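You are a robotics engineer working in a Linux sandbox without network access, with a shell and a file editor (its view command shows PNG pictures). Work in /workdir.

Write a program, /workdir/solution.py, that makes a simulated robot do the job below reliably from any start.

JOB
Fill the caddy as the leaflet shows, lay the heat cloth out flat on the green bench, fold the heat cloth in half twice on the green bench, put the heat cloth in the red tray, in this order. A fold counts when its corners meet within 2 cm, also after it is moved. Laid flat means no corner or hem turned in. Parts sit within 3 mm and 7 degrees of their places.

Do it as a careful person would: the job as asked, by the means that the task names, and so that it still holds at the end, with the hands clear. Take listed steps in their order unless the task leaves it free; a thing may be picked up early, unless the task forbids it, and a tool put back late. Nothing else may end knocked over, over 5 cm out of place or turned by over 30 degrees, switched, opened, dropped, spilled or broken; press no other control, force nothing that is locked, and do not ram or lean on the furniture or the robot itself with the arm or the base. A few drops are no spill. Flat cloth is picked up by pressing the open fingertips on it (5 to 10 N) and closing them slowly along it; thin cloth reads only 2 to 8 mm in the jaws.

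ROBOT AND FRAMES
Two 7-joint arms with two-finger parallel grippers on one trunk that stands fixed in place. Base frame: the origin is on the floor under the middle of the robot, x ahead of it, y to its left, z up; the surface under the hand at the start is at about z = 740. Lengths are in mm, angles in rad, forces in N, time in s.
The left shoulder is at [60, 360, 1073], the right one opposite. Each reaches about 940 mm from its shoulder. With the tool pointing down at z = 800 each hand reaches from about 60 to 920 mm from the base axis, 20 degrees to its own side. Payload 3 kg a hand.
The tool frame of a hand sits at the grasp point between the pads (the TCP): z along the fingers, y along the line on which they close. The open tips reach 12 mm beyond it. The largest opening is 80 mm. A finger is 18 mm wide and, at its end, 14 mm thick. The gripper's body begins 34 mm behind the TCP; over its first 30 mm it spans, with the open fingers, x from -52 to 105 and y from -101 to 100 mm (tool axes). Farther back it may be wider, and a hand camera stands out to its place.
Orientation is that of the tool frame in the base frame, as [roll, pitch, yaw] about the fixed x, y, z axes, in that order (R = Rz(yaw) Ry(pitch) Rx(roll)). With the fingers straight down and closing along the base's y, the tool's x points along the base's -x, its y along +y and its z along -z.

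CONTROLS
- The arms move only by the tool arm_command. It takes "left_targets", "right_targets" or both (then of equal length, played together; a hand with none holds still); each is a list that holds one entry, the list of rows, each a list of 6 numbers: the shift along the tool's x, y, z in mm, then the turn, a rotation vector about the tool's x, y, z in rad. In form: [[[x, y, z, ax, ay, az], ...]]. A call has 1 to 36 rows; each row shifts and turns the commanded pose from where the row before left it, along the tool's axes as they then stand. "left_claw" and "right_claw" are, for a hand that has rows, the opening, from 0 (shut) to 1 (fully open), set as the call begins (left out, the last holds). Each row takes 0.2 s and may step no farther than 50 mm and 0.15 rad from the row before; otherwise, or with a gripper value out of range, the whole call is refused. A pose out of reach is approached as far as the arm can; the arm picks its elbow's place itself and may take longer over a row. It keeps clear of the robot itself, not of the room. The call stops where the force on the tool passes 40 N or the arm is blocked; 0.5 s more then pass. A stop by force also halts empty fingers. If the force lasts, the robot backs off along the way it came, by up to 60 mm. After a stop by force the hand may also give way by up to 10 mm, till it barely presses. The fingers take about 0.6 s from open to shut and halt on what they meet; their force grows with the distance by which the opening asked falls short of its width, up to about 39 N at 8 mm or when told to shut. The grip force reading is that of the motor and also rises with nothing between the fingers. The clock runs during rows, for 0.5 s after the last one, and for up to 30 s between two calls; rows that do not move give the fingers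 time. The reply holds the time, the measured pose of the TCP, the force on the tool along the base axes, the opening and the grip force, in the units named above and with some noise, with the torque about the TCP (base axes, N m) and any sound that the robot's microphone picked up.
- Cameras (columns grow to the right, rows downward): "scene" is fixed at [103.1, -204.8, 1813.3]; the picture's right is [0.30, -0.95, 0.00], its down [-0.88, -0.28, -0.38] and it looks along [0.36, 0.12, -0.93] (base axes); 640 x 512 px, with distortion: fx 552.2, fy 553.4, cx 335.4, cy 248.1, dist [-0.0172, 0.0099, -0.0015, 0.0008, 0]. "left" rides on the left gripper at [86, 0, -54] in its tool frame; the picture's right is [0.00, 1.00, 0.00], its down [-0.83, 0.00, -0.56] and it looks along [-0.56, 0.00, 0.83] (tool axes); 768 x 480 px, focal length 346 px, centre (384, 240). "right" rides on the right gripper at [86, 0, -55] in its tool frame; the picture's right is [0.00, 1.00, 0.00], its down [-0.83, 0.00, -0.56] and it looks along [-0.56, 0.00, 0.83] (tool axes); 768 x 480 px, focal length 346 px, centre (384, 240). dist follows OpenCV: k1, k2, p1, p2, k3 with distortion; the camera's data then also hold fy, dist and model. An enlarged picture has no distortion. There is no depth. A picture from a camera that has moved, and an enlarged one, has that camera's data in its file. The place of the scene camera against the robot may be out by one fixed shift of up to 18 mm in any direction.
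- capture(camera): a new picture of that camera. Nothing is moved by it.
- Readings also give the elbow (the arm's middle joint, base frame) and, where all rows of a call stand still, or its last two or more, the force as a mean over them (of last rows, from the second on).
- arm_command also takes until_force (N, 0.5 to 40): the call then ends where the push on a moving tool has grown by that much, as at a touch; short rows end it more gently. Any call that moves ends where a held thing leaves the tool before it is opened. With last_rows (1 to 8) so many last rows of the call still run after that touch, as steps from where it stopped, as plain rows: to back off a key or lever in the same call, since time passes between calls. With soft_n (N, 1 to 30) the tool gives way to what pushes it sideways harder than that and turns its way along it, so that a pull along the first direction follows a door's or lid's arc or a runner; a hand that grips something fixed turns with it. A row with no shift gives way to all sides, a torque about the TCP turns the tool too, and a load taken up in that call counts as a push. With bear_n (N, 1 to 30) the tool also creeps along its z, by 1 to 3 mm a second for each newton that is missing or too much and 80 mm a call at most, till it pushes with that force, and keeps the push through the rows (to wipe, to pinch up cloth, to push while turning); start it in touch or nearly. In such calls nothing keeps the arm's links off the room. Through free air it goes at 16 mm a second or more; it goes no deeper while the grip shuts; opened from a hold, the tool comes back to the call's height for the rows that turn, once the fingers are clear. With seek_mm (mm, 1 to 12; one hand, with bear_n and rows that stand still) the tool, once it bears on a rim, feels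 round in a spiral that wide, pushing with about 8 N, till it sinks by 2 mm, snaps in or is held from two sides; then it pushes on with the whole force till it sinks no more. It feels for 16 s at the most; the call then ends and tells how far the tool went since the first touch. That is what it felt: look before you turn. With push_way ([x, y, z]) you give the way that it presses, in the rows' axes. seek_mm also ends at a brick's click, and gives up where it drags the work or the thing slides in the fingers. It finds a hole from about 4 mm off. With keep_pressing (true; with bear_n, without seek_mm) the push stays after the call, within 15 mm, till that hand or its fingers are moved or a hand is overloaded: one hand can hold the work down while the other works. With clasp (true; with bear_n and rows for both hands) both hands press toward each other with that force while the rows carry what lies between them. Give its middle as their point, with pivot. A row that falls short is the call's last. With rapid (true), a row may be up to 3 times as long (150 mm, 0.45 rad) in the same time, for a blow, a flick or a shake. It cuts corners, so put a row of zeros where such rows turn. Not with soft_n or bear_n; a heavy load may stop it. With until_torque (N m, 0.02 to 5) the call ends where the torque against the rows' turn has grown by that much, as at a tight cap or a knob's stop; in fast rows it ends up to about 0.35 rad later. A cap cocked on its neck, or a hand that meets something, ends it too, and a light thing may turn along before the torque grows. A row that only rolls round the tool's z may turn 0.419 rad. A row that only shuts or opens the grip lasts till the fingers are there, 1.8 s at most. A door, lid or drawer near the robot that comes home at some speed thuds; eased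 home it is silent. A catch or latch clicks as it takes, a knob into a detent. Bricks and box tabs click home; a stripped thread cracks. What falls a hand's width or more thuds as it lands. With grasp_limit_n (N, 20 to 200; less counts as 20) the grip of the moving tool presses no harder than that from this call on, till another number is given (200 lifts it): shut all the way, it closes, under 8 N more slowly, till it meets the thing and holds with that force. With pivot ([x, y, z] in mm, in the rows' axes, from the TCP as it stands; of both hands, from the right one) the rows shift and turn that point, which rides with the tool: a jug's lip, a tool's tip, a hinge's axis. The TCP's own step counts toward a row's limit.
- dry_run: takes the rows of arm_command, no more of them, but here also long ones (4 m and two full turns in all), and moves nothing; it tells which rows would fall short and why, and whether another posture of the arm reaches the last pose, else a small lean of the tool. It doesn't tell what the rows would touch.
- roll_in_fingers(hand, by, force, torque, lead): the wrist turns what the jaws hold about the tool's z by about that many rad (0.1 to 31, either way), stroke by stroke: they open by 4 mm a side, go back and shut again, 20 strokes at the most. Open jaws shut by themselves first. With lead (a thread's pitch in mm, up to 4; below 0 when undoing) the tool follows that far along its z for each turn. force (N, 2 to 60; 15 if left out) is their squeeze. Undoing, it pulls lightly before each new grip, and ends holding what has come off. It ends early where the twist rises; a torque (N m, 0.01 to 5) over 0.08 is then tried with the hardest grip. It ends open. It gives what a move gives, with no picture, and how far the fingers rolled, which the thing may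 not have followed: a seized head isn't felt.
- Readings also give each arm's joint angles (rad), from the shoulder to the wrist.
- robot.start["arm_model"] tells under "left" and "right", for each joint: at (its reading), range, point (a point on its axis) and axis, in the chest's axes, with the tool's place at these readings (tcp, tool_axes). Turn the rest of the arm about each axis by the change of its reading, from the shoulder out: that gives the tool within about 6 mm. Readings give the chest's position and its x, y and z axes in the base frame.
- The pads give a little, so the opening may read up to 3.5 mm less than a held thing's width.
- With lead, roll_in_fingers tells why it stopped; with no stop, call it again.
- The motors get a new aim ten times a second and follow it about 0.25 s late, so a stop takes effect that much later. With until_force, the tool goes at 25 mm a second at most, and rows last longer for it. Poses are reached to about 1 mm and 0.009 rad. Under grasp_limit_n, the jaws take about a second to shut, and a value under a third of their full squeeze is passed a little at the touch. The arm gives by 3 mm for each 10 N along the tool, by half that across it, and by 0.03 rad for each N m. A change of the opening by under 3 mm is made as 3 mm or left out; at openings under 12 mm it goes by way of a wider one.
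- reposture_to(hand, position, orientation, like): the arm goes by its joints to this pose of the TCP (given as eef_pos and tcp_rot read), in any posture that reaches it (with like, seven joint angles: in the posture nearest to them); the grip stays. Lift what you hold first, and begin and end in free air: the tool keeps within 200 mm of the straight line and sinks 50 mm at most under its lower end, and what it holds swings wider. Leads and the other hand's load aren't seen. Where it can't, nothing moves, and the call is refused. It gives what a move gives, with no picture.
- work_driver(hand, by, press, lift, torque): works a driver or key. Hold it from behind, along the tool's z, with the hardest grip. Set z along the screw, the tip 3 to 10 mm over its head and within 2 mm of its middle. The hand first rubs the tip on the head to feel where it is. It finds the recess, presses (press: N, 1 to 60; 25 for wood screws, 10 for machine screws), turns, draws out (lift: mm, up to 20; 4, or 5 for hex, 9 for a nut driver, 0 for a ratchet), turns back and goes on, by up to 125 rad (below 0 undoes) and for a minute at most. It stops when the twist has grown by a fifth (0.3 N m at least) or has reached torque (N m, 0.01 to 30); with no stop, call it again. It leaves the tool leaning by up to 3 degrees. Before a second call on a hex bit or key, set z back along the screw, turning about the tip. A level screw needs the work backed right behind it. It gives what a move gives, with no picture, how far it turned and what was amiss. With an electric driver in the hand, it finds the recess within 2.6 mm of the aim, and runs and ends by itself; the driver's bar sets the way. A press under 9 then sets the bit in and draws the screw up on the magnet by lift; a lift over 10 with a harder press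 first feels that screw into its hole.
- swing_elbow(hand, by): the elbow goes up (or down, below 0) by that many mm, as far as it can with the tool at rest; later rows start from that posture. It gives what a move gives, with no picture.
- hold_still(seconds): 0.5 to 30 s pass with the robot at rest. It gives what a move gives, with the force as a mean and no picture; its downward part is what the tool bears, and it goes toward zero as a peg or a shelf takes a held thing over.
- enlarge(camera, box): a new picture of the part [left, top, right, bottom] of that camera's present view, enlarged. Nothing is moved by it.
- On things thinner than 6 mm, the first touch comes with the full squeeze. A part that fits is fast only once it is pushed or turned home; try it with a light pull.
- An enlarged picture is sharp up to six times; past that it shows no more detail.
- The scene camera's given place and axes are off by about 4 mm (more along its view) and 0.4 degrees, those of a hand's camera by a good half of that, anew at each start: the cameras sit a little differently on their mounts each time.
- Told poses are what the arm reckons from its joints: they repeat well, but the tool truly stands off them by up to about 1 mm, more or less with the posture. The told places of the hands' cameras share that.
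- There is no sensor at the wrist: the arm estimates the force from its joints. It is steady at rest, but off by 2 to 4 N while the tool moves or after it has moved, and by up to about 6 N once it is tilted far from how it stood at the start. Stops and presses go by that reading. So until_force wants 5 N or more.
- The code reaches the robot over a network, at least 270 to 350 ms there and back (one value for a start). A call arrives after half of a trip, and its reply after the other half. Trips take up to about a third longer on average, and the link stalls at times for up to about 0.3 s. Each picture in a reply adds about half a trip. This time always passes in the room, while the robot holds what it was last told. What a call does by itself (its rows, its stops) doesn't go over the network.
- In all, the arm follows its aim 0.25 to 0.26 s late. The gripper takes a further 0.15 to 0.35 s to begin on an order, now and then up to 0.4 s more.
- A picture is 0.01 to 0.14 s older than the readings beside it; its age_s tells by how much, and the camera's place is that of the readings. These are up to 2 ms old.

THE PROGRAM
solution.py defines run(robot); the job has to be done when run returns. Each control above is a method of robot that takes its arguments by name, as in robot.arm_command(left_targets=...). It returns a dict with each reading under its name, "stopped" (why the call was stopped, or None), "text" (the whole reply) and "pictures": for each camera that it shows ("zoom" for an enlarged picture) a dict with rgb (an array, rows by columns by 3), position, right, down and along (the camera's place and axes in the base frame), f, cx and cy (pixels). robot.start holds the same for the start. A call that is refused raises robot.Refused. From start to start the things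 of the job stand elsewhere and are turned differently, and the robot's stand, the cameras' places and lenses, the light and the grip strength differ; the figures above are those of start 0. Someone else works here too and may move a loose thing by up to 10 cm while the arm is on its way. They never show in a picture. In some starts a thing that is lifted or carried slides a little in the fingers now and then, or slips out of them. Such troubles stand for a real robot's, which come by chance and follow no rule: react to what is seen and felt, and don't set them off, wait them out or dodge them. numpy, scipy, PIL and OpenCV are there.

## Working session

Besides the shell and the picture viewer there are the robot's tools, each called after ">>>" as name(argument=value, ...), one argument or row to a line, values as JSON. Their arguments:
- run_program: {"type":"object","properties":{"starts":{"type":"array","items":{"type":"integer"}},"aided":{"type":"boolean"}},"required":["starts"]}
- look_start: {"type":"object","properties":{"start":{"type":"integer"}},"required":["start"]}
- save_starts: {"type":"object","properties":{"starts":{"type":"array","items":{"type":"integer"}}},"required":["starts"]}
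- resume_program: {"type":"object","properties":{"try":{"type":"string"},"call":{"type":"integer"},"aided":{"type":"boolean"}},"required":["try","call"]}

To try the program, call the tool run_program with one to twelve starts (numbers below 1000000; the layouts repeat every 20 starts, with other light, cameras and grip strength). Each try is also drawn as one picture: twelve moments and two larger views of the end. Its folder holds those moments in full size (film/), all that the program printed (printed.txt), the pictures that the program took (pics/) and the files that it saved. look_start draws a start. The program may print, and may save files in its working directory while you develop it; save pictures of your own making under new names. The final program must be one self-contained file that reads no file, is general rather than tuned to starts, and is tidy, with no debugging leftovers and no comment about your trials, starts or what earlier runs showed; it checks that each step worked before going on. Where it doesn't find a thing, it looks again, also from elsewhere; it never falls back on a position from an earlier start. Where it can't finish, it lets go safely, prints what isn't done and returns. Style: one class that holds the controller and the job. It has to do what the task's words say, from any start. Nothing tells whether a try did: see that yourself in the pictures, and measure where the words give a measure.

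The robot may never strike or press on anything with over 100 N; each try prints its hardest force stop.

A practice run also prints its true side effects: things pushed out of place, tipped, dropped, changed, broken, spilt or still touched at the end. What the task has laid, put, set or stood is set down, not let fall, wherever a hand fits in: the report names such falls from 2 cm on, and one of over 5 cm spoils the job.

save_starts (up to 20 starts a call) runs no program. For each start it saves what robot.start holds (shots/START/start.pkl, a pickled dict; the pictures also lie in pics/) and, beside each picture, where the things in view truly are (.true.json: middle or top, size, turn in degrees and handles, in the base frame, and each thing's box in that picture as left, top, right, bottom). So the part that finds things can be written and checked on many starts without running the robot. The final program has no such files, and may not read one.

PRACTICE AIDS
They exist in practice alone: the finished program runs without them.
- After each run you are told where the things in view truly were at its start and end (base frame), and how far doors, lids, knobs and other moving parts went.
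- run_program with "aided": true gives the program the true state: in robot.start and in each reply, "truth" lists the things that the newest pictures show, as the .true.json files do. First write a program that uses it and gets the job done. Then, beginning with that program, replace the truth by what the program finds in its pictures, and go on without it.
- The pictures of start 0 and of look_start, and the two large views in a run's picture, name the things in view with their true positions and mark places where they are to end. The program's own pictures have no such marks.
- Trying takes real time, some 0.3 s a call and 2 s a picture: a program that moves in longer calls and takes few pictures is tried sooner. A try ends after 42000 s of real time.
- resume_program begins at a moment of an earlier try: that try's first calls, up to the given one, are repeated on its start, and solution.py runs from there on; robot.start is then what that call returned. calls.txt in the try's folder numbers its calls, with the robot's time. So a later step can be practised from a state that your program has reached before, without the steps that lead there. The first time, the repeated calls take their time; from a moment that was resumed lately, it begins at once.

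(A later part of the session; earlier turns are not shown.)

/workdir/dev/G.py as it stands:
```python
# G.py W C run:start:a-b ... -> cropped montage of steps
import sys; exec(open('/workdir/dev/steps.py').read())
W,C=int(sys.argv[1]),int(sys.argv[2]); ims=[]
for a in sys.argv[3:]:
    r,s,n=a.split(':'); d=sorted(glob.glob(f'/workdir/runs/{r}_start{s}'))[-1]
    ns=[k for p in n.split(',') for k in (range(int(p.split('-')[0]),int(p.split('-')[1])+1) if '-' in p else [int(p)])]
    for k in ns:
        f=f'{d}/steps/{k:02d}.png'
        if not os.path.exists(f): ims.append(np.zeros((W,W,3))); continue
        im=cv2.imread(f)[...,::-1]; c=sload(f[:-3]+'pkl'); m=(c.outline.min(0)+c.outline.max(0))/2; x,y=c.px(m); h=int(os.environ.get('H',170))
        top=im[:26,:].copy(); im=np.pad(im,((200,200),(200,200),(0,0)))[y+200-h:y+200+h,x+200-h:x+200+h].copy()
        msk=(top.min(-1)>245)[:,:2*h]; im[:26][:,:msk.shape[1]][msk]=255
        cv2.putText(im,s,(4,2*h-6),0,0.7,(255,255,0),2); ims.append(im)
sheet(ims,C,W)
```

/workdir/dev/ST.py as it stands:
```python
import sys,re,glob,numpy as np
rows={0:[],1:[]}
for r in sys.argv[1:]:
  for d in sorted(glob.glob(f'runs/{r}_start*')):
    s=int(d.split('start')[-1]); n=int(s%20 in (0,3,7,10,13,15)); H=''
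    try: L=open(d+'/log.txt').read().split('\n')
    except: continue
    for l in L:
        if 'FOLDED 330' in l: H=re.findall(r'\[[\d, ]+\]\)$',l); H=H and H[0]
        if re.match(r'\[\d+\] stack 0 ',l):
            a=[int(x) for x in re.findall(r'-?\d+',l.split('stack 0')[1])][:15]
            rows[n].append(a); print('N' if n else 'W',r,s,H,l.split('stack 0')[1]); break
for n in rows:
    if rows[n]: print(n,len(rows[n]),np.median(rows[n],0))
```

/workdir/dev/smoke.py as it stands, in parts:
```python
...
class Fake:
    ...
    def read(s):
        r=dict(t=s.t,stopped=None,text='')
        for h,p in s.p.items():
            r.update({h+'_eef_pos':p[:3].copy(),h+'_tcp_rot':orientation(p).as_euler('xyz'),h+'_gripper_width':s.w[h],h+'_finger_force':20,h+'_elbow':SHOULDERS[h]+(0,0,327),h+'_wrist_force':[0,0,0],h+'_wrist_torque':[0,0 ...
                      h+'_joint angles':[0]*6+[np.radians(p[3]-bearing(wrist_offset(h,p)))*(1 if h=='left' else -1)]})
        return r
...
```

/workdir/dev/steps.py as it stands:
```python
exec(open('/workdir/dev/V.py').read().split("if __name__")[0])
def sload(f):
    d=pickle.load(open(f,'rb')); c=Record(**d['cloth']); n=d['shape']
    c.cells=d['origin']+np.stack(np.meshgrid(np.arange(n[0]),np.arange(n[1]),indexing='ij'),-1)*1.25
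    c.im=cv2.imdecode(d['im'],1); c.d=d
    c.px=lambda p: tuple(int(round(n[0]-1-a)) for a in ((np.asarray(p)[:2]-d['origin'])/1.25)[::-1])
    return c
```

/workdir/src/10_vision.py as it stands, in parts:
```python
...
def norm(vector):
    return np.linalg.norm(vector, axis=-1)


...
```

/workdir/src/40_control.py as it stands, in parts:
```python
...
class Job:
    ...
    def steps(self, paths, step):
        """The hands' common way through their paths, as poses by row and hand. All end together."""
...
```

>>> run_program(
  starts=[423,427,430,433,435,443,447,450,453,455,424,428],
  aided=true,
)

```text
start 423: the program ran to its end; ended at 610 s after 262 calls; force stops 0; side effects: none; picture: runs/162_start423/film.png
truly, at the start (base frame, mm): wooden caddy middle [455.0, 296.0, 757.0], turned -107.0 degrees; green stringer tube middle [437.0, 440.0, 797.0], turned -109.0 degrees; red stringer tube middle [579.0, 364.0, 797.0], turned -104.0 degrees; blue stringer tube middle [564.0, 216.0, 797.0], turned -107.0 degrees; black stringer tube middle [669.0, 171.0, 797.0], turned -62.0 degrees; short candle middle [345.0, 414.0, 779.0], turned -54.0 degrees; short candle middle [427.0, 501.0, 779.0], turned -60.0 degrees; candle block middle [261.0, 315.0, 765.0], turned -32.0 degrees; glue bottle middle [310.0, 158.0, 784.0], turned 168.0 degrees; heat cloth middle [496.0, 13.0, 762.0], its own corners [[455.0, 98.0, 749.0], [431.0, -33.0, 743.0], [518.0, -133.0, 741.0], [519.0, 81.0, 741.0]], 29% lying open; green bench top [570.0, 43.0, 740.0], turned 90.0 degrees; kit tray top [440.0, -335.0, 744.0], turned -90.0 degrees; leaflet middle [714.0, 423.0, 873.0], turned -91.0 degrees; red tray middle [440.0, -335.0, 755.0],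 turned -90.0 degrees
truly, at the end (base frame, mm): wooden caddy middle [455.0, 296.0, 757.0], turned -107.0 degrees; green stringer tube middle [437.0, 440.0, 797.0], turned -109.0 degrees; red stringer tube middle [579.0, 364.0, 797.0], turned -104.0 degrees; blue stringer tube middle [564.0, 216.0, 797.0], turned -107.0 degrees; black stringer tube middle [669.0, 171.0, 797.0], turned -62.0 degrees; short candle middle [345.0, 414.0, 779.0], turned -54.0 degrees; short candle middle [427.0, 501.0, 779.0], turned -60.0 degrees; candle block middle [261.0, 315.0, 765.0], turned -32.0 degrees; glue bottle middle [310.0, 158.0, 784.0], turned 168.0 degrees; heat cloth middle [547.0, -129.0, 743.0], its own corners [[648.0, -77.0, 743.0], [646.0, -78.0, 741.0], [649.0, -84.0, 750.0], [648.0, -78.0, 749.0]], 26% lying open; green bench top [570.0, 43.0, 740.0], turned 90.0 degrees; kit tray top [441.0, -362.0, 744.0], turned -90.0 degrees; red tray middle [441.0, -362.0, 755.0], turned -90.0 degrees

start 427: the program ran to its end; ended at 702 s after 284 calls; force stops 1, the hardest at 76 N; side effects: kit tray was pushed out of place; picture: runs/162_start427/film.png
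truly, at the start (base frame, mm): wooden caddy middle [425.0, 160.0, 757.0], turned -64.0 degrees; green stringer tube middle [485.0, 374.0, 797.0], turned -62.0 degrees; red stringer tube middle [593.0, 285.0, 797.0], turned -114.0 degrees; blue stringer tube middle [574.0, 229.0, 797.0], turned -60.0 degrees; black stringer tube middle [553.0, 113.0, 797.0], turned -92.0 degrees; short candle middle [424.0, 359.0, 779.0], turned -79.0 degrees; short candle middle [279.0, 314.0, 779.0], turned -125.0 degrees; candle block middle [618.0, 75.0, 765.0], turned 82.0 degrees; glue bottle middle [507.0, 304.0, 784.0], turned 15.0 degrees; heat cloth middle [498.0, -114.0, 763.0], its own corners [[503.0, -33.0, 741.0], [423.0, -134.0, 741.0], [492.0, -257.0, 741.0], [569.0, -38.0, 741.0]], 26% lying open; green bench top [570.0, -57.0, 740.0], turned 90.0 degrees; leaflet middle [774.0, 292.0, 873.0], turned -85.0 degrees; red tray middle [440.0, -435.0, 755.0], turned -90.0 degrees
truly, at the end (base frame, mm): wooden caddy middle [425.0, 160.0, 757.0], turned -64.0 degrees; green stringer tube middle [485.0, 374.0, 797.0], turned -62.0 degrees; red stringer tube middle [593.0, 285.0, 797.0], turned -114.0 degrees; blue stringer tube middle [574.0, 229.0, 797.0], turned -60.0 degrees; black stringer tube middle [553.0, 113.0, 797.0], turned -92.0 degrees; short candle middle [424.0, 359.0, 779.0], turned -79.0 degrees; short candle middle [279.0, 314.0, 779.0], turned -125.0 degrees; candle block middle [618.0, 75.0, 765.0], turned 82.0 degrees; glue bottle middle [507.0, 304.0, 784.0], turned 15.0 degrees; heat cloth middle [537.0, -159.0, 742.0], its own corners [[714.0, -313.0, 742.0], [684.0, -1.0, 753.0], [366.0, 1.0, 746.0], [384.0, -324.0, 749.0]], 98% lying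 open; green bench top [570.0, -57.0, 740.0], turned 90.0 degrees; kit tray top [440.0, -520.0, 744.0], turned -90.0 degrees; leaflet middle [774.0, 292.0, 873.0], turned -85.0 degrees; red tray middle [440.0, -520.0, 755.0], turned -90.0 degrees

start 430: the program ran to its end; ended at 725 s after 301 calls; force stops 0; side effects: kit tray was pushed out of place; picture: runs/162_start430/film.png
truly, at the start (base frame, mm): wooden caddy middle [469.0, 394.0, 757.0], turned 88.0 degrees; green stringer tube middle [564.0, 405.0, 797.0], turned -91.0 degrees; red stringer tube middle [566.0, 348.0, 797.0], turned -87.0 degrees; blue stringer tube middle [515.0, 185.0, 797.0], turned -56.0 degrees; black stringer tube middle [507.0, 238.0, 797.0], turned -64.0 degrees; short candle middle [290.0, 386.0, 779.0], turned -112.0 degrees; short candle middle [366.0, 433.0, 779.0], turned -116.0 degrees; candle block middle [412.0, 204.0, 765.0], turned -146.0 degrees; glue bottle middle [269.0, 276.0, 784.0], turned 101.0 degrees; heat cloth middle [508.0, -64.0, 759.0], its own corners [[496.0, -2.0, 741.0], [446.0, -122.0, 747.0], [509.0, -206.0, 741.0], [565.0, 8.0, 741.0]], 30% lying open; green bench top [570.0, -7.0, 740.0], turned 90.0 degrees; leaflet middle [708.0, 362.0, 873.0], turned -87.0 degrees; red tray middle [440.0, -385.0, 755.0], turned -90.0 degrees
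truly, at the end (base frame, mm): wooden caddy middle [469.0, 394.0, 757.0], turned 88.0 degrees; green stringer tube middle [564.0, 405.0, 797.0], turned -91.0 degrees; red stringer tube middle [566.0, 348.0, 797.0], turned -87.0 degrees; blue stringer tube middle [515.0, 185.0, 797.0], turned -56.0 degrees; black stringer tube middle [507.0, 238.0, 797.0], turned -64.0 degrees; short candle middle [290.0, 386.0, 779.0], turned -112.0 degrees; short candle middle [366.0, 433.0, 779.0], turned -116.0 degrees; candle block middle [412.0, 204.0, 765.0], turned -146.0 degrees; glue bottle middle [269.0, 276.0, 784.0], turned 101.0 degrees; heat cloth middle [470.0, -183.0, 744.0], its own corners [[570.0, -134.0, 749.0], [571.0, -134.0, 741.0], [569.0, -136.0, 743.0], [574.0, -140.0, 742.0]], 26% lying open; green bench top [570.0, -7.0, 740.0], turned 90.0 degrees; kit tray top [440.0, -470.0, 744.0], turned -90.0 degrees; red tray middle [440.0, -470.0, 755.0], turned -90.0 degrees

start 433: the program ran to its end; ended at 531 s after 222 calls; force stops 1, the hardest at 63 N; side effects: kit tray was pushed out of place; picture: runs/162_start433/film.png
truly, at the start (base frame, mm): wooden caddy middle [434.0, 157.0, 757.0], turned -64.0 degrees; green stringer tube middle [513.0, 323.0, 797.0], turned -61.0 degrees; red stringer tube middle [577.0, 330.0, 797.0], turned -77.0 degrees; blue stringer tube middle [555.0, 254.0, 797.0], turned -76.0 degrees; black stringer tube middle [595.0, 169.0, 797.0], turned -117.0 degrees; short candle middle [292.0, 378.0, 779.0], turned -63.0 degrees; short candle middle [433.0, 374.0, 779.0], turned -110.0 degrees; candle block middle [311.0, 76.0, 765.0], turned -175.0 degrees; glue bottle middle [300.0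, 159.0, 784.0], turned -57.0 degrees; heat cloth middle [472.0, -73.0, 758.0], its own corners [[408.0, 42.0, 742.0], [391.0, -91.0, 744.0], [483.0, -220.0, 741.0], [561.0, 18.0, 741.0]], 36% lying open; green bench top [570.0, -57.0, 740.0], turned 90.0 degrees; kit tray top [440.0, -435.0, 744.0], turned -90.0 degrees; leaflet middle [757.0, 215.0, 873.0], turned -94.0 degrees; red tray middle [440.0, -435.0, 755.0], turned -90.0 degrees
truly, at the end (base frame, mm): wooden caddy middle [434.0, 157.0, 757.0], turned -64.0 degrees; green stringer tube middle [513.0, 323.0, 797.0], turned -61.0 degrees; red stringer tube middle [577.0, 330.0, 797.0], turned -77.0 degrees; blue stringer tube middle [555.0, 254.0, 797.0], turned -76.0 degrees; black stringer tube middle [595.0, 169.0, 797.0], turned -117.0 degrees; short candle middle [292.0, 378.0, 779.0], turned -63.0 degrees; short candle middle [433.0, 374.0, 779.0], turned -110.0 degrees; candle block middle [311.0, 76.0, 765.0], turned -175.0 degrees; glue bottle middle [300.0, 159.0, 784.0], turned -57.0 degrees; heat cloth middle [472.0, -234.0, 744.0], its own corners [[576.0, -194.0, 749.0], [568.0, -175.0, 741.0], [571.0, -180.0, 746.0], [577.0, -197.0, 747.0]], 27% lying open; green bench top [570.0, -57.0, 740.0], turned 90.0 degrees; kit tray top [441.0, -524.0, 744.0], turned -90.0 degrees; red tray middle [441.0, -524.0, 755.0], turned -90.0 degrees

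start 435: the program ran to its end; ended at 402 s after 174 calls; force stops 0; side effects: kit tray was pushed out of place; picture: runs/162_start435/film.png
truly, at the start (base frame, mm): wooden caddy middle [396.0, 235.0, 757.0], turned -165.0 degrees; green stringer tube middle [642.0, 458.0, 797.0], turned -66.0 degrees; red stringer tube middle [553.0, 395.0, 797.0], turned -90.0 degrees; blue stringer tube middle [550.0, 313.0, 797.0], turned -81.0 degrees; black stringer tube middle [554.0, 252.0, 797.0], turned -112.0 degrees; short candle middle [328.0, 518.0, 779.0], turned -118.0 degrees; short candle middle [266.0, 372.0, 779.0], turned -93.0 degrees; candle block middle [417.0, 360.0, 765.0], turned -73.0 degrees; glue bottle middle [415.0, 455.0, 784.0], turned -114.0 degrees; heat cloth middle [448.0, 10.0, 760.0], its own corners [[416.0, 89.0, 767.0], [362.0, -9.0, 745.0], [439.0, -132.0, 741.0], [575.0, 84.0, 741.0]], 34% lying open; green bench top [570.0, 43.0, 740.0], turned 90.0 degrees; kit tray top [440.0, -335.0, 744.0], turned -90.0 degrees; leaflet middle [773.0, 340.0, 873.0], turned -91.0 degrees
truly, at the end (base frame, mm): wooden caddy middle [396.0, 235.0, 757.0], turned -165.0 degrees; green stringer tube middle [642.0, 458.0, 797.0], turned -66.0 degrees; red stringer tube middle [553.0, 395.0, 797.0], turned -90.0 degrees; blue stringer tube middle [550.0, 313.0, 797.0], turned -81.0 degrees; black stringer tube middle [554.0, 252.0, 797.0], turned -112.0 degrees; short candle middle [328.0, 518.0, 779.0], turned -118.0 degrees; short candle middle [266.0, 372.0, 779.0], turned -93.0 degrees; candle block middle [417.0, 360.0, 765.0], turned -73.0 degrees; glue bottle middle [415.0, 455.0, 784.0], turned -114.0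 degrees; heat cloth middle [627.0, -214.0, 749.0], its own corners [[567.0, -134.0, 746.0], [568.0, -171.0, 741.0], [576.0, -185.0, 741.0], [600.0, -158.0, 741.0]], 18% lying open; green bench top [570.0, 43.0, 740.0], turned 90.0 degrees; kit tray top [435.0, -418.0, 744.0], turned -92.0 degrees; red tray middle [435.0, -418.0, 755.0], turned -92.0 degrees; leaflet middle [773.0, 340.0, 873.0], turned -91.0 degrees

start 443: the program ran to its end; ended at 649 s after 275 calls; force stops 0; side effects: kit tray was pushed out of place; picture: runs/162_start443/film.png
truly, at the start (base frame, mm): wooden caddy middle [455.0, 296.0, 757.0], turned -107.0 degrees; green stringer tube middle [437.0, 440.0, 797.0], turned -109.0 degrees; red stringer tube middle [579.0, 364.0, 797.0], turned -104.0 degrees; blue stringer tube middle [564.0, 216.0, 797.0], turned -107.0 degrees; black stringer tube middle [669.0, 171.0, 797.0], turned -62.0 degrees; short candle middle [345.0, 414.0, 779.0], turned -54.0 degrees; short candle middle [427.0, 501.0, 779.0], turned -60.0 degrees; candle block middle [261.0, 315.0, 765.0], turned -32.0 degrees; glue bottle middle [310.0, 158.0, 784.0], turned 168.0 degrees; heat cloth middle [496.0, 13.0, 762.0], its own corners [[455.0, 98.0, 749.0], [431.0, -33.0, 743.0], [518.0, -133.0, 741.0], [519.0, 81.0, 741.0]], 29% lying open; green bench top [570.0, 43.0, 740.0], turned 90.0 degrees; kit tray top [440.0, -335.0, 744.0], turned -90.0 degrees; leaflet middle [714.0, 423.0, 873.0], turned -91.0 degrees; red tray middle [440.0, -335.0, 755.0], turned -90.0 degrees
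truly, at the end (base frame, mm): wooden caddy middle [455.0, 296.0, 757.0], turned -107.0 degrees; green stringer tube middle [437.0, 440.0, 797.0], turned -109.0 degrees; red stringer tube middle [579.0, 364.0, 797.0], turned -104.0 degrees; blue stringer tube middle [564.0, 216.0, 797.0], turned -107.0 degrees; black stringer tube middle [669.0, 171.0, 797.0], turned -62.0 degrees; short candle middle [345.0, 414.0, 779.0], turned -54.0 degrees; short candle middle [427.0, 501.0, 779.0], turned -60.0 degrees; candle block middle [261.0, 315.0, 765.0], turned -32.0 degrees; glue bottle middle [310.0, 158.0, 784.0], turned 168.0 degrees; heat cloth middle [511.0, -97.0, 741.0], its own corners [[669.0, 78.0, 741.0], [685.0, -249.0, 752.0], [356.0, -274.0, 744.0], [343.0, 51.0, 761.0]], 100% lying open; green bench top [570.0, 43.0, 740.0], turned 90.0 degrees; kit tray top [441.0, -424.0, 744.0], turned -90.0 degrees; red tray middle [441.0, -424.0, 755.0], turned -90.0 degrees; leaflet middle [714.0, 423.0, 873.0], turned -91.0 degrees

start 447: the program ran to its end; ended at 767 s after 313 calls; force stops 1, the hardest at 51 N; side effects: kit tray was pushed out of place; picture: runs/162_start447/film.png
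truly, at the start (base frame, mm): wooden caddy middle [425.0, 160.0, 757.0], turned -64.0 degrees; green stringer tube middle [485.0, 374.0, 797.0], turned -62.0 degrees; red stringer tube middle [593.0, 285.0, 797.0], turned -114.0 degrees; blue stringer tube middle [574.0, 229.0, 797.0], turned -60.0 degrees; black stringer tube middle [553.0, 113.0, 797.0], turned -92.0 degrees; short candle middle [424.0, 359.0, 779.0], turned -79.0 degrees; short candle middle [279.0, 314.0, 779.0], turned -125.0 degrees; candle block middle [618.0, 75.0, 765.0], turned 82.0 degrees; glue bottle middle [507.0, 304.0, 784.0], turned 15.0 degrees; heat cloth middle [498.0, -114.0, 763.0], its own corners [[503.0, -33.0, 741.0], [423.0, -134.0, 741.0], [492.0, -257.0, 741.0], [569.0, -38.0, 741.0]], 26% lying open; green bench top [570.0, -57.0, 740.0], turned 90.0 degrees; leaflet middle [774.0, 292.0, 873.0], turned -85.0 degrees; red tray middle [440.0, -435.0, 755.0], turned -90.0 degrees
truly, at the end (base frame, mm): wooden caddy middle [425.0, 160.0, 757.0], turned -64.0 degrees; green stringer tube middle [485.0, 374.0, 797.0], turned -62.0 degrees; red stringer tube middle [593.0, 285.0, 797.0], turned -114.0 degrees; blue stringer tube middle [574.0, 229.0, 797.0], turned -60.0 degrees; black stringer tube middle [553.0, 113.0, 797.0], turned -92.0 degrees; short candle middle [424.0, 359.0, 779.0], turned -79.0 degrees; short candle middle [279.0, 314.0, 779.0], turned -125.0 degrees; candle block middle [618.0, 75.0, 765.0], turned 82.0 degrees; glue bottle middle [507.0, 304.0, 784.0], turned 15.0 degrees; heat cloth middle [552.0, -220.0, 744.0], its own corners [[654.0, -174.0, 749.0], [649.0, -165.0, 741.0], [647.0, -163.0, 742.0], [651.0, -169.0, 751.0]], 26%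 lying open; green bench top [570.0, -57.0, 740.0], turned 90.0 degrees; kit tray top [440.0, -520.0, 744.0], turned -90.0 degrees; red tray middle [440.0, -520.0, 755.0], turned -90.0 degrees

start 450: the program ran to its end; ended at 582 s after 245 calls; force stops 0; side effects: kit tray was pushed out of place; picture: runs/162_start450/film.png
truly, at the start (base frame, mm): wooden caddy middle [469.0, 394.0, 757.0], turned 88.0 degrees; green stringer tube middle [564.0, 405.0, 797.0], turned -91.0 degrees; red stringer tube middle [566.0, 348.0, 797.0], turned -87.0 degrees; blue stringer tube middle [515.0, 185.0, 797.0], turned -56.0 degrees; black stringer tube middle [507.0, 238.0, 797.0], turned -64.0 degrees; short candle middle [290.0, 386.0, 779.0], turned -112.0 degrees; short candle middle [366.0, 433.0, 779.0], turned -116.0 degrees; candle block middle [412.0, 204.0, 765.0], turned -146.0 degrees; glue bottle middle [269.0, 276.0, 784.0], turned 101.0 degrees; heat cloth middle [508.0, -64.0, 759.0], its own corners [[496.0, -2.0, 741.0], [446.0, -122.0, 747.0], [509.0, -206.0, 741.0], [565.0, 8.0, 741.0]], 30% lying open; green bench top [570.0, -7.0, 740.0], turned 90.0 degrees; kit tray top [440.0, -385.0, 744.0], turned -90.0 degrees; leaflet middle [708.0, 362.0, 873.0], turned -87.0 degrees; red tray middle [440.0, -385.0, 755.0], turned -90.0 degrees
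truly, at the end (base frame, mm): wooden caddy middle [469.0, 394.0, 757.0], turned 88.0 degrees; green stringer tube middle [564.0, 405.0, 797.0], turned -91.0 degrees; red stringer tube middle [566.0, 348.0, 797.0], turned -87.0 degrees; blue stringer tube middle [515.0, 185.0, 797.0], turned -56.0 degrees; black stringer tube middle [507.0, 238.0, 797.0], turned -64.0 degrees; short candle middle [290.0, 386.0, 779.0], turned -112.0 degrees; short candle middle [366.0, 433.0, 779.0], turned -116.0 degrees; candle block middle [412.0, 204.0, 765.0], turned -146.0 degrees; glue bottle middle [269.0, 276.0, 784.0], turned 101.0 degrees; heat cloth middle [478.0, -177.0, 745.0], its own corners [[578.0, -129.0, 746.0], [578.0, -124.0, 741.0], [569.0, -110.0, 742.0], [582.0, -135.0, 741.0]], 27% lying open; green bench top [570.0, -7.0, 740.0], turned 90.0 degrees; kit tray top [441.0, -473.0, 744.0], turned -90.0 degrees; red tray middle [441.0, -473.0, 755.0], turned -90.0 degrees

start 453: the program ran to its end; ended at 706 s after 282 calls; force stops 0; side effects: none; picture: runs/162_start453/film.png
truly, at the start (base frame, mm): wooden caddy middle [434.0, 157.0, 757.0], turned -64.0 degrees; green stringer tube middle [513.0, 323.0, 797.0], turned -61.0 degrees; red stringer tube middle [577.0, 330.0, 797.0], turned -77.0 degrees; blue stringer tube middle [555.0, 254.0, 797.0], turned -76.0 degrees; black stringer tube middle [595.0, 169.0, 797.0], turned -117.0 degrees; short candle middle [292.0, 378.0, 779.0], turned -63.0 degrees; short candle middle [433.0, 374.0, 779.0], turned -110.0 degrees; candle block middle [311.0, 76.0, 765.0], turned -175.0 degrees; glue bottle middle [300.0, 159.0, 784.0], turned -57.0 degrees; heat cloth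 middle [472.0, -73.0, 758.0], its own corners [[408.0, 42.0, 742.0], [391.0, -91.0, 744.0], [483.0, -220.0, 741.0], [561.0, 18.0, 741.0]], 36% lying open; green bench top [570.0, -57.0, 740.0], turned 90.0 degrees; kit tray top [440.0, -435.0, 744.0], turned -90.0 degrees; leaflet middle [757.0, 215.0, 873.0], turned -94.0 degrees; red tray middle [440.0, -435.0, 755.0], turned -90.0 degrees
truly, at the end (base frame, mm): wooden caddy middle [434.0, 157.0, 757.0], turned -64.0 degrees; green stringer tube middle [513.0, 323.0, 797.0], turned -61.0 degrees; red stringer tube middle [577.0, 330.0, 797.0], turned -77.0 degrees; blue stringer tube middle [555.0, 254.0, 797.0], turned -76.0 degrees; black stringer tube middle [595.0, 169.0, 797.0], turned -117.0 degrees; short candle middle [292.0, 378.0, 779.0], turned -63.0 degrees; short candle middle [433.0, 374.0, 779.0], turned -110.0 degrees; candle block middle [311.0, 76.0, 765.0], turned -175.0 degrees; glue bottle middle [300.0, 159.0, 784.0], turned -57.0 degrees; heat cloth middle [429.0, -430.0, 752.0], its own corners [[506.0, -351.0, 753.0], [494.0, -345.0, 748.0], [492.0, -344.0, 751.0], [506.0, -353.0, 751.0]], 22% lying open; green bench top [570.0, -57.0, 740.0], turned 90.0 degrees; kit tray top [441.0, -440.0, 744.0], turned -90.0 degrees; red tray middle [441.0, -440.0, 755.0], turned -90.0 degrees; leaflet middle [757.0, 215.0, 873.0], turned -94.0 degrees

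start 455: the program ran to its end; ended at 734 s after 300 calls; force stops 0; side effects: kit tray was pushed out of place; picture: runs/162_start455/film.png
truly, at the start (base frame, mm): wooden caddy middle [396.0, 235.0, 757.0], turned -165.0 degrees; green stringer tube middle [642.0, 458.0, 797.0], turned -66.0 degrees; red stringer tube middle [553.0, 395.0, 797.0], turned -90.0 degrees; blue stringer tube middle [550.0, 313.0, 797.0], turned -81.0 degrees; black stringer tube middle [554.0, 252.0, 797.0], turned -112.0 degrees; short candle middle [328.0, 518.0, 779.0], turned -118.0 degrees; short candle middle [266.0, 372.0, 779.0], turned -93.0 degrees; candle block middle [417.0, 360.0, 765.0], turned -73.0 degrees; glue bottle middle [415.0, 455.0, 784.0], turned -114.0 degrees; heat cloth middle [448.0, 10.0, 760.0], its own corners [[416.0, 89.0, 767.0], [362.0, -9.0, 745.0], [439.0, -132.0, 741.0], [575.0, 84.0, 741.0]], 34% lying open; green bench top [570.0, 43.0, 740.0], turned 90.0 degrees; kit tray top [440.0, -335.0, 744.0], turned -90.0 degrees; red tray middle [440.0, -335.0, 755.0], turned -90.0 degrees; leaflet middle [773.0, 340.0, 873.0], turned -91.0 degrees
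truly, at the end (base frame, mm): wooden caddy middle [396.0, 235.0, 757.0], turned -165.0 degrees; green stringer tube middle [642.0, 458.0, 797.0], turned -66.0 degrees; red stringer tube middle [553.0, 395.0, 797.0], turned -90.0 degrees; blue stringer tube middle [550.0, 313.0, 797.0], turned -81.0 degrees; black stringer tube middle [554.0, 252.0, 797.0], turned -112.0 degrees; short candle middle [266.0, 372.0, 779.0], turned -93.0 degrees; candle block middle [417.0, 360.0, 765.0], turned -73.0 degrees; glue bottle middle [415.0, 455.0, 784.0], turned -114.0 degrees; heat cloth middle [431.0, -123.0, 746.0], its own corners [[548.0, -297.0, 746.0], [458.0, -181.0, 741.0], [408.0, 122.0, 743.0], [493.0, -167.0, 741.0]], 35% lying open; green bench top [570.0, 43.0, 740.0], turned 90.0 degrees; kit tray top [441.0, -427.0, 744.0], turned -90.0 degrees; red tray middle [441.0, -427.0, 755.0], turned -90.0 degrees

start 424: the program ran to its end; ended at 626 s after 248 calls; force stops 0; side effects: kit tray was pushed out of place; picture: runs/162_start424/film.png
truly, at the start (base frame, mm): wooden caddy middle [451.0, 182.0, 757.0], turned 85.0 degrees; green stringer tube middle [710.0, 236.0, 797.0], turned -69.0 degrees; red stringer tube middle [616.0, 190.0, 797.0], turned -118.0 degrees; blue stringer tube middle [639.0, 237.0, 797.0], turned -107.0 degrees; black stringer tube middle [556.0, 89.0, 797.0], turned -58.0 degrees; short candle middle [382.0, 335.0, 779.0], turned -106.0 degrees; short candle middle [522.0, 311.0, 779.0], turned -74.0 degrees; candle block middle [358.0, 236.0, 765.0], turned 84.0 degrees; glue bottle middle [470.0, 465.0, 784.0], turned 47.0 degrees; heat cloth middle [550.0, -50.0, 760.0], its own corners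 [[518.0, 44.0, 748.0], [477.0, -81.0, 742.0], [569.0, -206.0, 741.0], [650.0, 25.0, 741.0]], 32% lying open; green bench top [670.0, -57.0, 740.0], turned 90.0 degrees; kit tray top [540.0, -435.0, 744.0], turned -90.0 degrees; leaflet middle [847.0, 226.0, 873.0], turned -92.0 degrees; red tray middle [540.0, -435.0, 755.0], turned -90.0 degrees
truly, at the end (base frame, mm): wooden caddy middle [451.0, 182.0, 757.0], turned 85.0 degrees; green stringer tube middle [710.0, 236.0, 797.0], turned -69.0 degrees; red stringer tube middle [616.0, 190.0, 797.0], turned -118.0 degrees; blue stringer tube middle [639.0, 237.0, 797.0], turned -107.0 degrees; black stringer tube middle [556.0, 89.0, 797.0], turned -58.0 degrees; short candle middle [382.0, 335.0, 779.0], turned -106.0 degrees; short candle middle [522.0, 311.0, 779.0], turned -74.0 degrees; candle block middle [358.0, 236.0, 765.0], turned 84.0 degrees; glue bottle middle [470.0, 465.0, 784.0], turned 47.0 degrees; heat cloth middle [542.0, -176.0, 742.0], its own corners [[675.0, 0.0, 750.0], [725.0, -312.0, 757.0], [407.0, -351.0, 752.0], [361.0, -47.0, 742.0]], 94% lying open; green bench top [670.0, -57.0, 740.0], turned 90.0 degrees; kit tray top [546.0, -518.0, 744.0], turned -88.0 degrees; red tray middle [546.0, -518.0, 755.0], turned -88.0 degrees

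start 428: the program ran to its end; ended at 798 s after 336 calls; force stops 0; side effects: none; picture: runs/162_start428/film.png
truly, at the start (base frame, mm): wooden caddy middle [492.0, 326.0, 757.0], turned -89.0 degrees; green stringer tube middle [668.0, 486.0, 797.0], turned -87.0 degrees; red stringer tube middle [721.0, 427.0, 797.0], turned -87.0 degrees; blue stringer tube middle [665.0, 398.0, 797.0], turned -61.0 degrees; black stringer tube middle [650.0, 316.0, 797.0], turned -108.0 degrees; short candle middle [441.0, 580.0, 779.0], turned -115.0 degrees; short candle middle [352.0, 464.0, 779.0], turned -64.0 degrees; candle block middle [693.0, 231.0, 765.0], turned -144.0 degrees; glue bottle middle [551.0, 538.0, 784.0], turned -169.0 degrees; heat cloth middle [561.0, 25.0, 758.0], its own corners [[534.0, 115.0, 741.0], [492.0, -28.0, 741.0], [585.0, -119.0, 741.0], [669.0, 106.0, 741.0]], 33% lying open; green bench top [670.0, 93.0, 740.0], turned 90.0 degrees; kit tray top [540.0, -285.0, 744.0], turned -90.0 degrees; red tray middle [540.0, -285.0, 755.0], turned -90.0 degrees; leaflet middle [862.0, 405.0, 873.0], turned -86.0 degrees
truly, at the end (base frame, mm): wooden caddy middle [492.0, 326.0, 757.0], turned -89.0 degrees; green stringer tube middle [668.0, 486.0, 797.0], turned -87.0 degrees; red stringer tube middle [721.0, 427.0, 797.0], turned -87.0 degrees; blue stringer tube middle [665.0, 398.0, 797.0], turned -61.0 degrees; black stringer tube middle [650.0, 316.0, 797.0], turned -108.0 degrees; short candle middle [441.0, 580.0, 779.0], turned -115.0 degrees; short candle middle [352.0, 464.0, 779.0], turned -64.0 degrees; candle block middle [693.0, 231.0, 765.0], turned -144.0 degrees; glue bottle middle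 [551.0, 538.0, 784.0], turned -169.0 degrees; heat cloth middle [537.0, -289.0, 747.0], its own corners [[609.0, -206.0, 765.0], [606.0, -202.0, 746.0], [610.0, -203.0, 748.0], [598.0, -224.0, 748.0]], 26% lying open; green bench top [670.0, 93.0, 740.0], turned 90.0 degrees; kit tray top [542.0, -289.0, 744.0], turned -90.0 degrees; red tray middle [542.0, -289.0, 755.0], turned -90.0 degrees
```

```bash
cd /workdir; dev/S2.sh 162; python dev/ST.py 162; grep -h -o "BIAS.*" runs/162_start*/log.txt | tr '\n' ';'; grep -E "passed its limit|Traceback" runs/162_start*/log.txt | cut -c1-420; tail -8 runs/162_start435/log.txt | cut -c1-400
```

```text
423 |125: .3 hch .8 .8 hcc H+9 !slip Q+10 Q+11
424 |122: .3 hcc hcc r r hcc r r UNF dev time limit
427 |127: hcc .3 hhc .4 hcc .7 hch !76N .4 hhc .9 hcc UNF dev time limit
428 |122: .4 hcc hcc r r r H+52 !slip Q+28 r Q+28 Q+27
430 |125: .3 hch hcc r r r r H+8 !slip Q+10
433 |127: .4 hcc hcc H+11 !slip !slip !stop !stop Q-25
435 |122: .4 hcc H+9 !stop
443 |126: .3 hch .8 hhc r hcc hcc r r UNF dev time limit
447 |123: hcc hcc r hcc r r H+16 !slip Q+15
450 |125: .3 hch .9 .9 hcc r H+8 !slip Q-28
453 |126: .4 hcc hcc r H+8 !slip !stop !stop Q+17 .2 Q-17
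455 |124: .4 hcc hcc !stop !stop .3 .3 hhc !slip .5 .5 hhh .5 hch .5 .5 hhh !slip UNF dev time limit
N 162 423 [3, 9])  45 [-3  0 -1 -5] [-1  0  0  3] [0 2 7 8] 9 6 4.5
W 162 428 [2, 52])  -45 [ -3   0 -17  -4] [  3   0 -19  -1] [ 1  3  4 23] 29 26 4.6
N 162 430 [2, 8])  -45 [1 0 5 0] [ 4  0 -2  2] [0 2 1 8] 10 7 4.2
N 162 433 [9, 11])  -45 [-5  0 13 11] [  3   0 -13 -10] [0 4 6 7] 25 24 5.0
N 162 447 [8, 16])  45 [-1  0 -3 -7] [ 4  0  7 12] [ 0  1 10  8] 15 14 5.0
N 162 450 [2, 8])  -45 [14  0 22 15] [ -8   0 -16 -13] [0 1 0 5] 27 27 4.8
N 162 453 [6, 8])  -45 [ 6  0 12 13] [ -4   0 -11  -8] [0 1 6 8] 17 16 4.9
0 1 [-45.  -3.   0. -17.  -4.   3.   0. -19.  -1.   1.   3.   4.  23.  29.
  26.]
1 6 [-45.    0.    0.    8.5   5.5   1.    0.   -6.5  -3.    0.    1.5   6.
   8.   16.   15. ]
BIAS -43 -41;BIAS 46 41;BIAS 44 37;BIAS 47 41;BIAS 45 42;BIAS -43 -44;BIAS 46 43;BIAS 46 43;runs/162_start427/log.txt:[465] move (['stopped in row 14 (right hand): the force on the tool passed its limit at 76 N (the readings are from after the stop); the commanded pose is now the measured one'], [('left', ([ 830.,  -66., 1104.,  -85.,  -23.,   36.]), ([ 838.,  -66., 1105.,  -85.,  -22.,   40.])), ('right', ([ 842., -224., 1105.,   95.,  -12.,  -17.]), ([ 852., -221., 1105.,   95.,  -12.,  -20.]))])
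runs/162_start433/log.txt:[263] grip ('stopped in row 1 (right hand): the force on the tool passed its limit at 63 N (the readings are from after the stop); the commanded pose is now the measured one', [('left', ([280. , -71.1, 754. ]), ([-0.6, -0.5, -0.9]), 16.1), ('right', ([ 389.5, -330.7,  753.3]), ([ 1.7, -0.5,  9.1]), 16.5)])
runs/162_start447/log.txt:[424] grip ('stopped in row 1 (right hand): the force on the tool passed its limit at 51 N (the readings are from after the stop); the commanded pose is now the measured one', [('left', ([384.2, -53.2, 753.9]), ([-0.5,  1.4, -0.6]), 16.0), ('right', ([ 403.3, -330.4,  753.5]), ([-0.6,  1.1,  2.1]), 16.0)])
[336] move ('ELBOW', [('right', ([ 343., -519., 1107.]), ([381., -68., 772.,  -2., -22.,   0.]))])
[345] pinch [('right', (758.6), 3.4, 44.0)]
[350] grip ('stopped in row 2 (right hand): the held thing left the tool; the commanded pose is now the measured one', [('right', ([381.7, -69.3, 758.7]), ([ 0.6, -1.1,  0.7]), 5.9)])
[353] soft 5.2 8.5
[372] move (['the right forearm leant on something, up to 45 N', 'stopped in row 36 (right hand): the arm was blocked; the commanded pose is now the measured one'], [('right', ([ 707., -639.,  854.,  -17.,   15.,  -50.]), ([ 705., -601.,  785.,  -10.,   21.,  -26.]))])
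[372] move ('ELBOW', [('right', ([ 333., -530., 1129.]), ([ 707., -639.,  854.,  -17.,   15.,  -50.]))])
[384] one [ 685.56 -245.56  757.    -45.      0.      0.  ] [ 339.08  100.92 1210.    -45.      0.      0.  ]
[401] end
```

```bash
cd /workdir && cat > dev/PB.py <<'E'
import sys,glob,re,numpy as np
for d in sorted(glob.glob(f'/workdir/runs/{sys.argv[1]}_start*')):
    o=[]
    for l in open(d+'/log.txt'):
        m=re.match(r'\[\d+\] probe (\d+) (\d+) (\[\[.*?\]\]) (\[\[.*\]\])',l)
        if m:
            X=np.array(eval(m[3])); H=np.array(eval(m[4])); u=(H[0]-H[1])/np.linalg.norm(H[0]-H[1]); P=X[:,:2]-H.mean(0)
            o.append(f"{m[1]}/{m[2]}: {np.abs(P@u).round().astype(int)} {np.abs(P@[u[1],-u[0]]).round().astype(int)}")
    print(d[-3:],' '.join(o))
E
python dev/PB.py 162
```

```text
423 50/34: [171 163 167 166] [137 132 130 133] 100/36: [171 160 167 165] [95 91 87 90] 150/38: [171 163 167 165] [25 14 17 21]
424 
427 
428 50/43: [165 165 165 160] [133 132 136 129] 100/45: [165 164 163 159] [90 93 91 88] 150/47: [165 165 161 157] [26 19 40 45]
430 50/49: [165 162 165 165] [136 133 132 130] 100/51: [164 163 165 165] [94 90 91 92] 150/53: [168 164 165 167] [24 20 24 29]
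433 50/31: [168 161 165 161] [131 133 134 133] 100/33: [169 159 163 162] [90 94 98 91] 150/35: [168 163 165 162] [26 23 38 25]
435 50/28: [171 160 164 164] [133 132 134 132] 100/30: [171 159 166 163] [92 93 91 90] 150/32: [171 161 166 163] [31 28 19 22]
443 
447 50/46: [167 157 163 164] [137 128 130 134] 100/48: [167 157 161 166] [96 88 92 89] 150/50: [168 159 164 162] [25 28 16 16]
450 50/37: [171 162 166 164] [134 134 134 130] 100/39: [171 162 166 163] [89 94 92 91] 150/41: [172 162 166 165] [21 24 30 34]
453 50/34: [170 163 165 161] [132 133 136 131] 100/36: [170 162 164 161] [89 94 99 90] 150/38: [170 164 165 162] [24 25 41 18]
455 
```

```bash
cd /workdir; grep -B2 -A2 "76 N" runs/162_start427/trace.txt | cut -c1-330; sed -n '/def room_at/,+8p' src/50_caddy.py; python - <<'E'
import pickle,glob,sys
exec(open('/workdir/dev/steps.py').read())
for s in (423,427,430,435,424,428):
    print(s,sload(f'/workdir/runs/162_start{s}/steps/01.pkl').d['known']['bench'].max(0).round(), len(glob.glob(f'/workdir/runs/162_start{s}/steps/*.pkl')))
E
H=200 python dev/G.py 200 8 162:424:1,2,3,4,5,6,7 162:443:1,2,4,5,6,7,8 162:455:1,2,3,4,5,6 162:427:1,2,3,4,5,6 162:428:2,3,4,5,6,8
```

```text
458.5 arm_c {'left_targets': 11, 'right_targets': 11} [533.1, -94.6, 1120.2] w3.4 g10.2 F[0, 1, 1] q[1.0, 0.2, -0.3, 1.7, 0.2, 1.1, -0.9] e[159, 248, 1363] | [545.8, -244.7, 1119.8] w2.0 g19.5 F[-2, -1, -1] q[0.7, -0.2, -0.5, 2.2, 0.1, 1.1, -1.5] e[89, -391, 1397] []
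460.9 arm_c {'until_force': 6, 'left_targets': 29, 'right_targets': 29} [531.6, -86.6, 1120.1] w3.4 g10.0 F[1, -3, 1] q[1.0, 0.2, -0.3, 1.7, 0.2, 1.1, -0.9] e[158, 250, 1365] | [546.6, -252.9, 1119.8] w2.0 g19.4 F[-1, 3, -1] q[0.7, -0.2, -0.5, 2.2, 0.1, 1.1, -1.5] e[87, -392, 1397] ["stopped in row 7 (left hand): the force on th
465.2 arm_c {'left_targets': 14, 'right_targets': 14} [830.4, -65.6, 1104.1] w3.1 g9.9 F[-1, -1, -2] q[0.8, 0.9, -0.5, 1.1, 0.4, 0.6, -1.0] e[287, 181, 1224] | [842.5, -223.6, 1105.1] w2.0 g19.4 F[-24, 2, 2] q[0.5, 0.7, -0.5, 1.1, 0.6, 1.1, -1.7] e[307, -279, 1270] ['stopped in row 14 (right hand): the force on the tool passed i
467.6 arm_c {'left_targets': 2, 'left_claw': 0.0, 'right_targets': 2, 'right_claw': 0.0} [829.9, -64.3, 1107.3] w3.1 g9.7 F[3, -2, -1] q[0.8, 0.9, -0.5, 1.0, 0.4, 0.6, -1.0] e[287, 181, 1225] | [841.7, -222.6, 1104.4] w2.0 g19.1 F[0, -1, 0] q[0.5, 0.7, -0.5, 1.1, 0.6, 1.1, -1.7] e[308, -279, 1269] []
469.5 arm_c {'left_targets': 2, 'left_claw': 50.0} [829.9, -64.4, 1107.4] w50.4 g0.0 F[3, -2, -1] q[0.8, 0.9, -0.5, 1.0, 0.4, 0.6, -1.0] e[287, 181, 1225] | [841.7, -222.6, 1104.4] w2.0 g19.3 F[0, -1, 0] q[0.5, 0.7, -0.5, 1.1, 0.6, 1.1, -1.7] e[308, -279, 1269] []
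    def room_at(self, cells):
        """How far places are from the caddy, the leaflet and the tray."""
        return np.min([gap(box(self.caddy, np.negative(CADDY_HALF), CADDY_HALF), cells),
                       gap(box(self.leaflet, (0, -210), (193, 210)), cells),
                       gap(box(self.tray, (-115, -115), (115, 115)), cells)], 0)

    def find_loose(self, views, names):
        """Find the named parts where they stand on the bench."""
        cells = grid((200, -400), (900, 720), 2.5).reshape(-1, 2)
423 [920. 655.] 9
427 [925. 555.] 6
430 [920. 600.] 11
435 [920. 650.] 5
424 [1010.  555.] 7
428 [1024.  712.] 14
```

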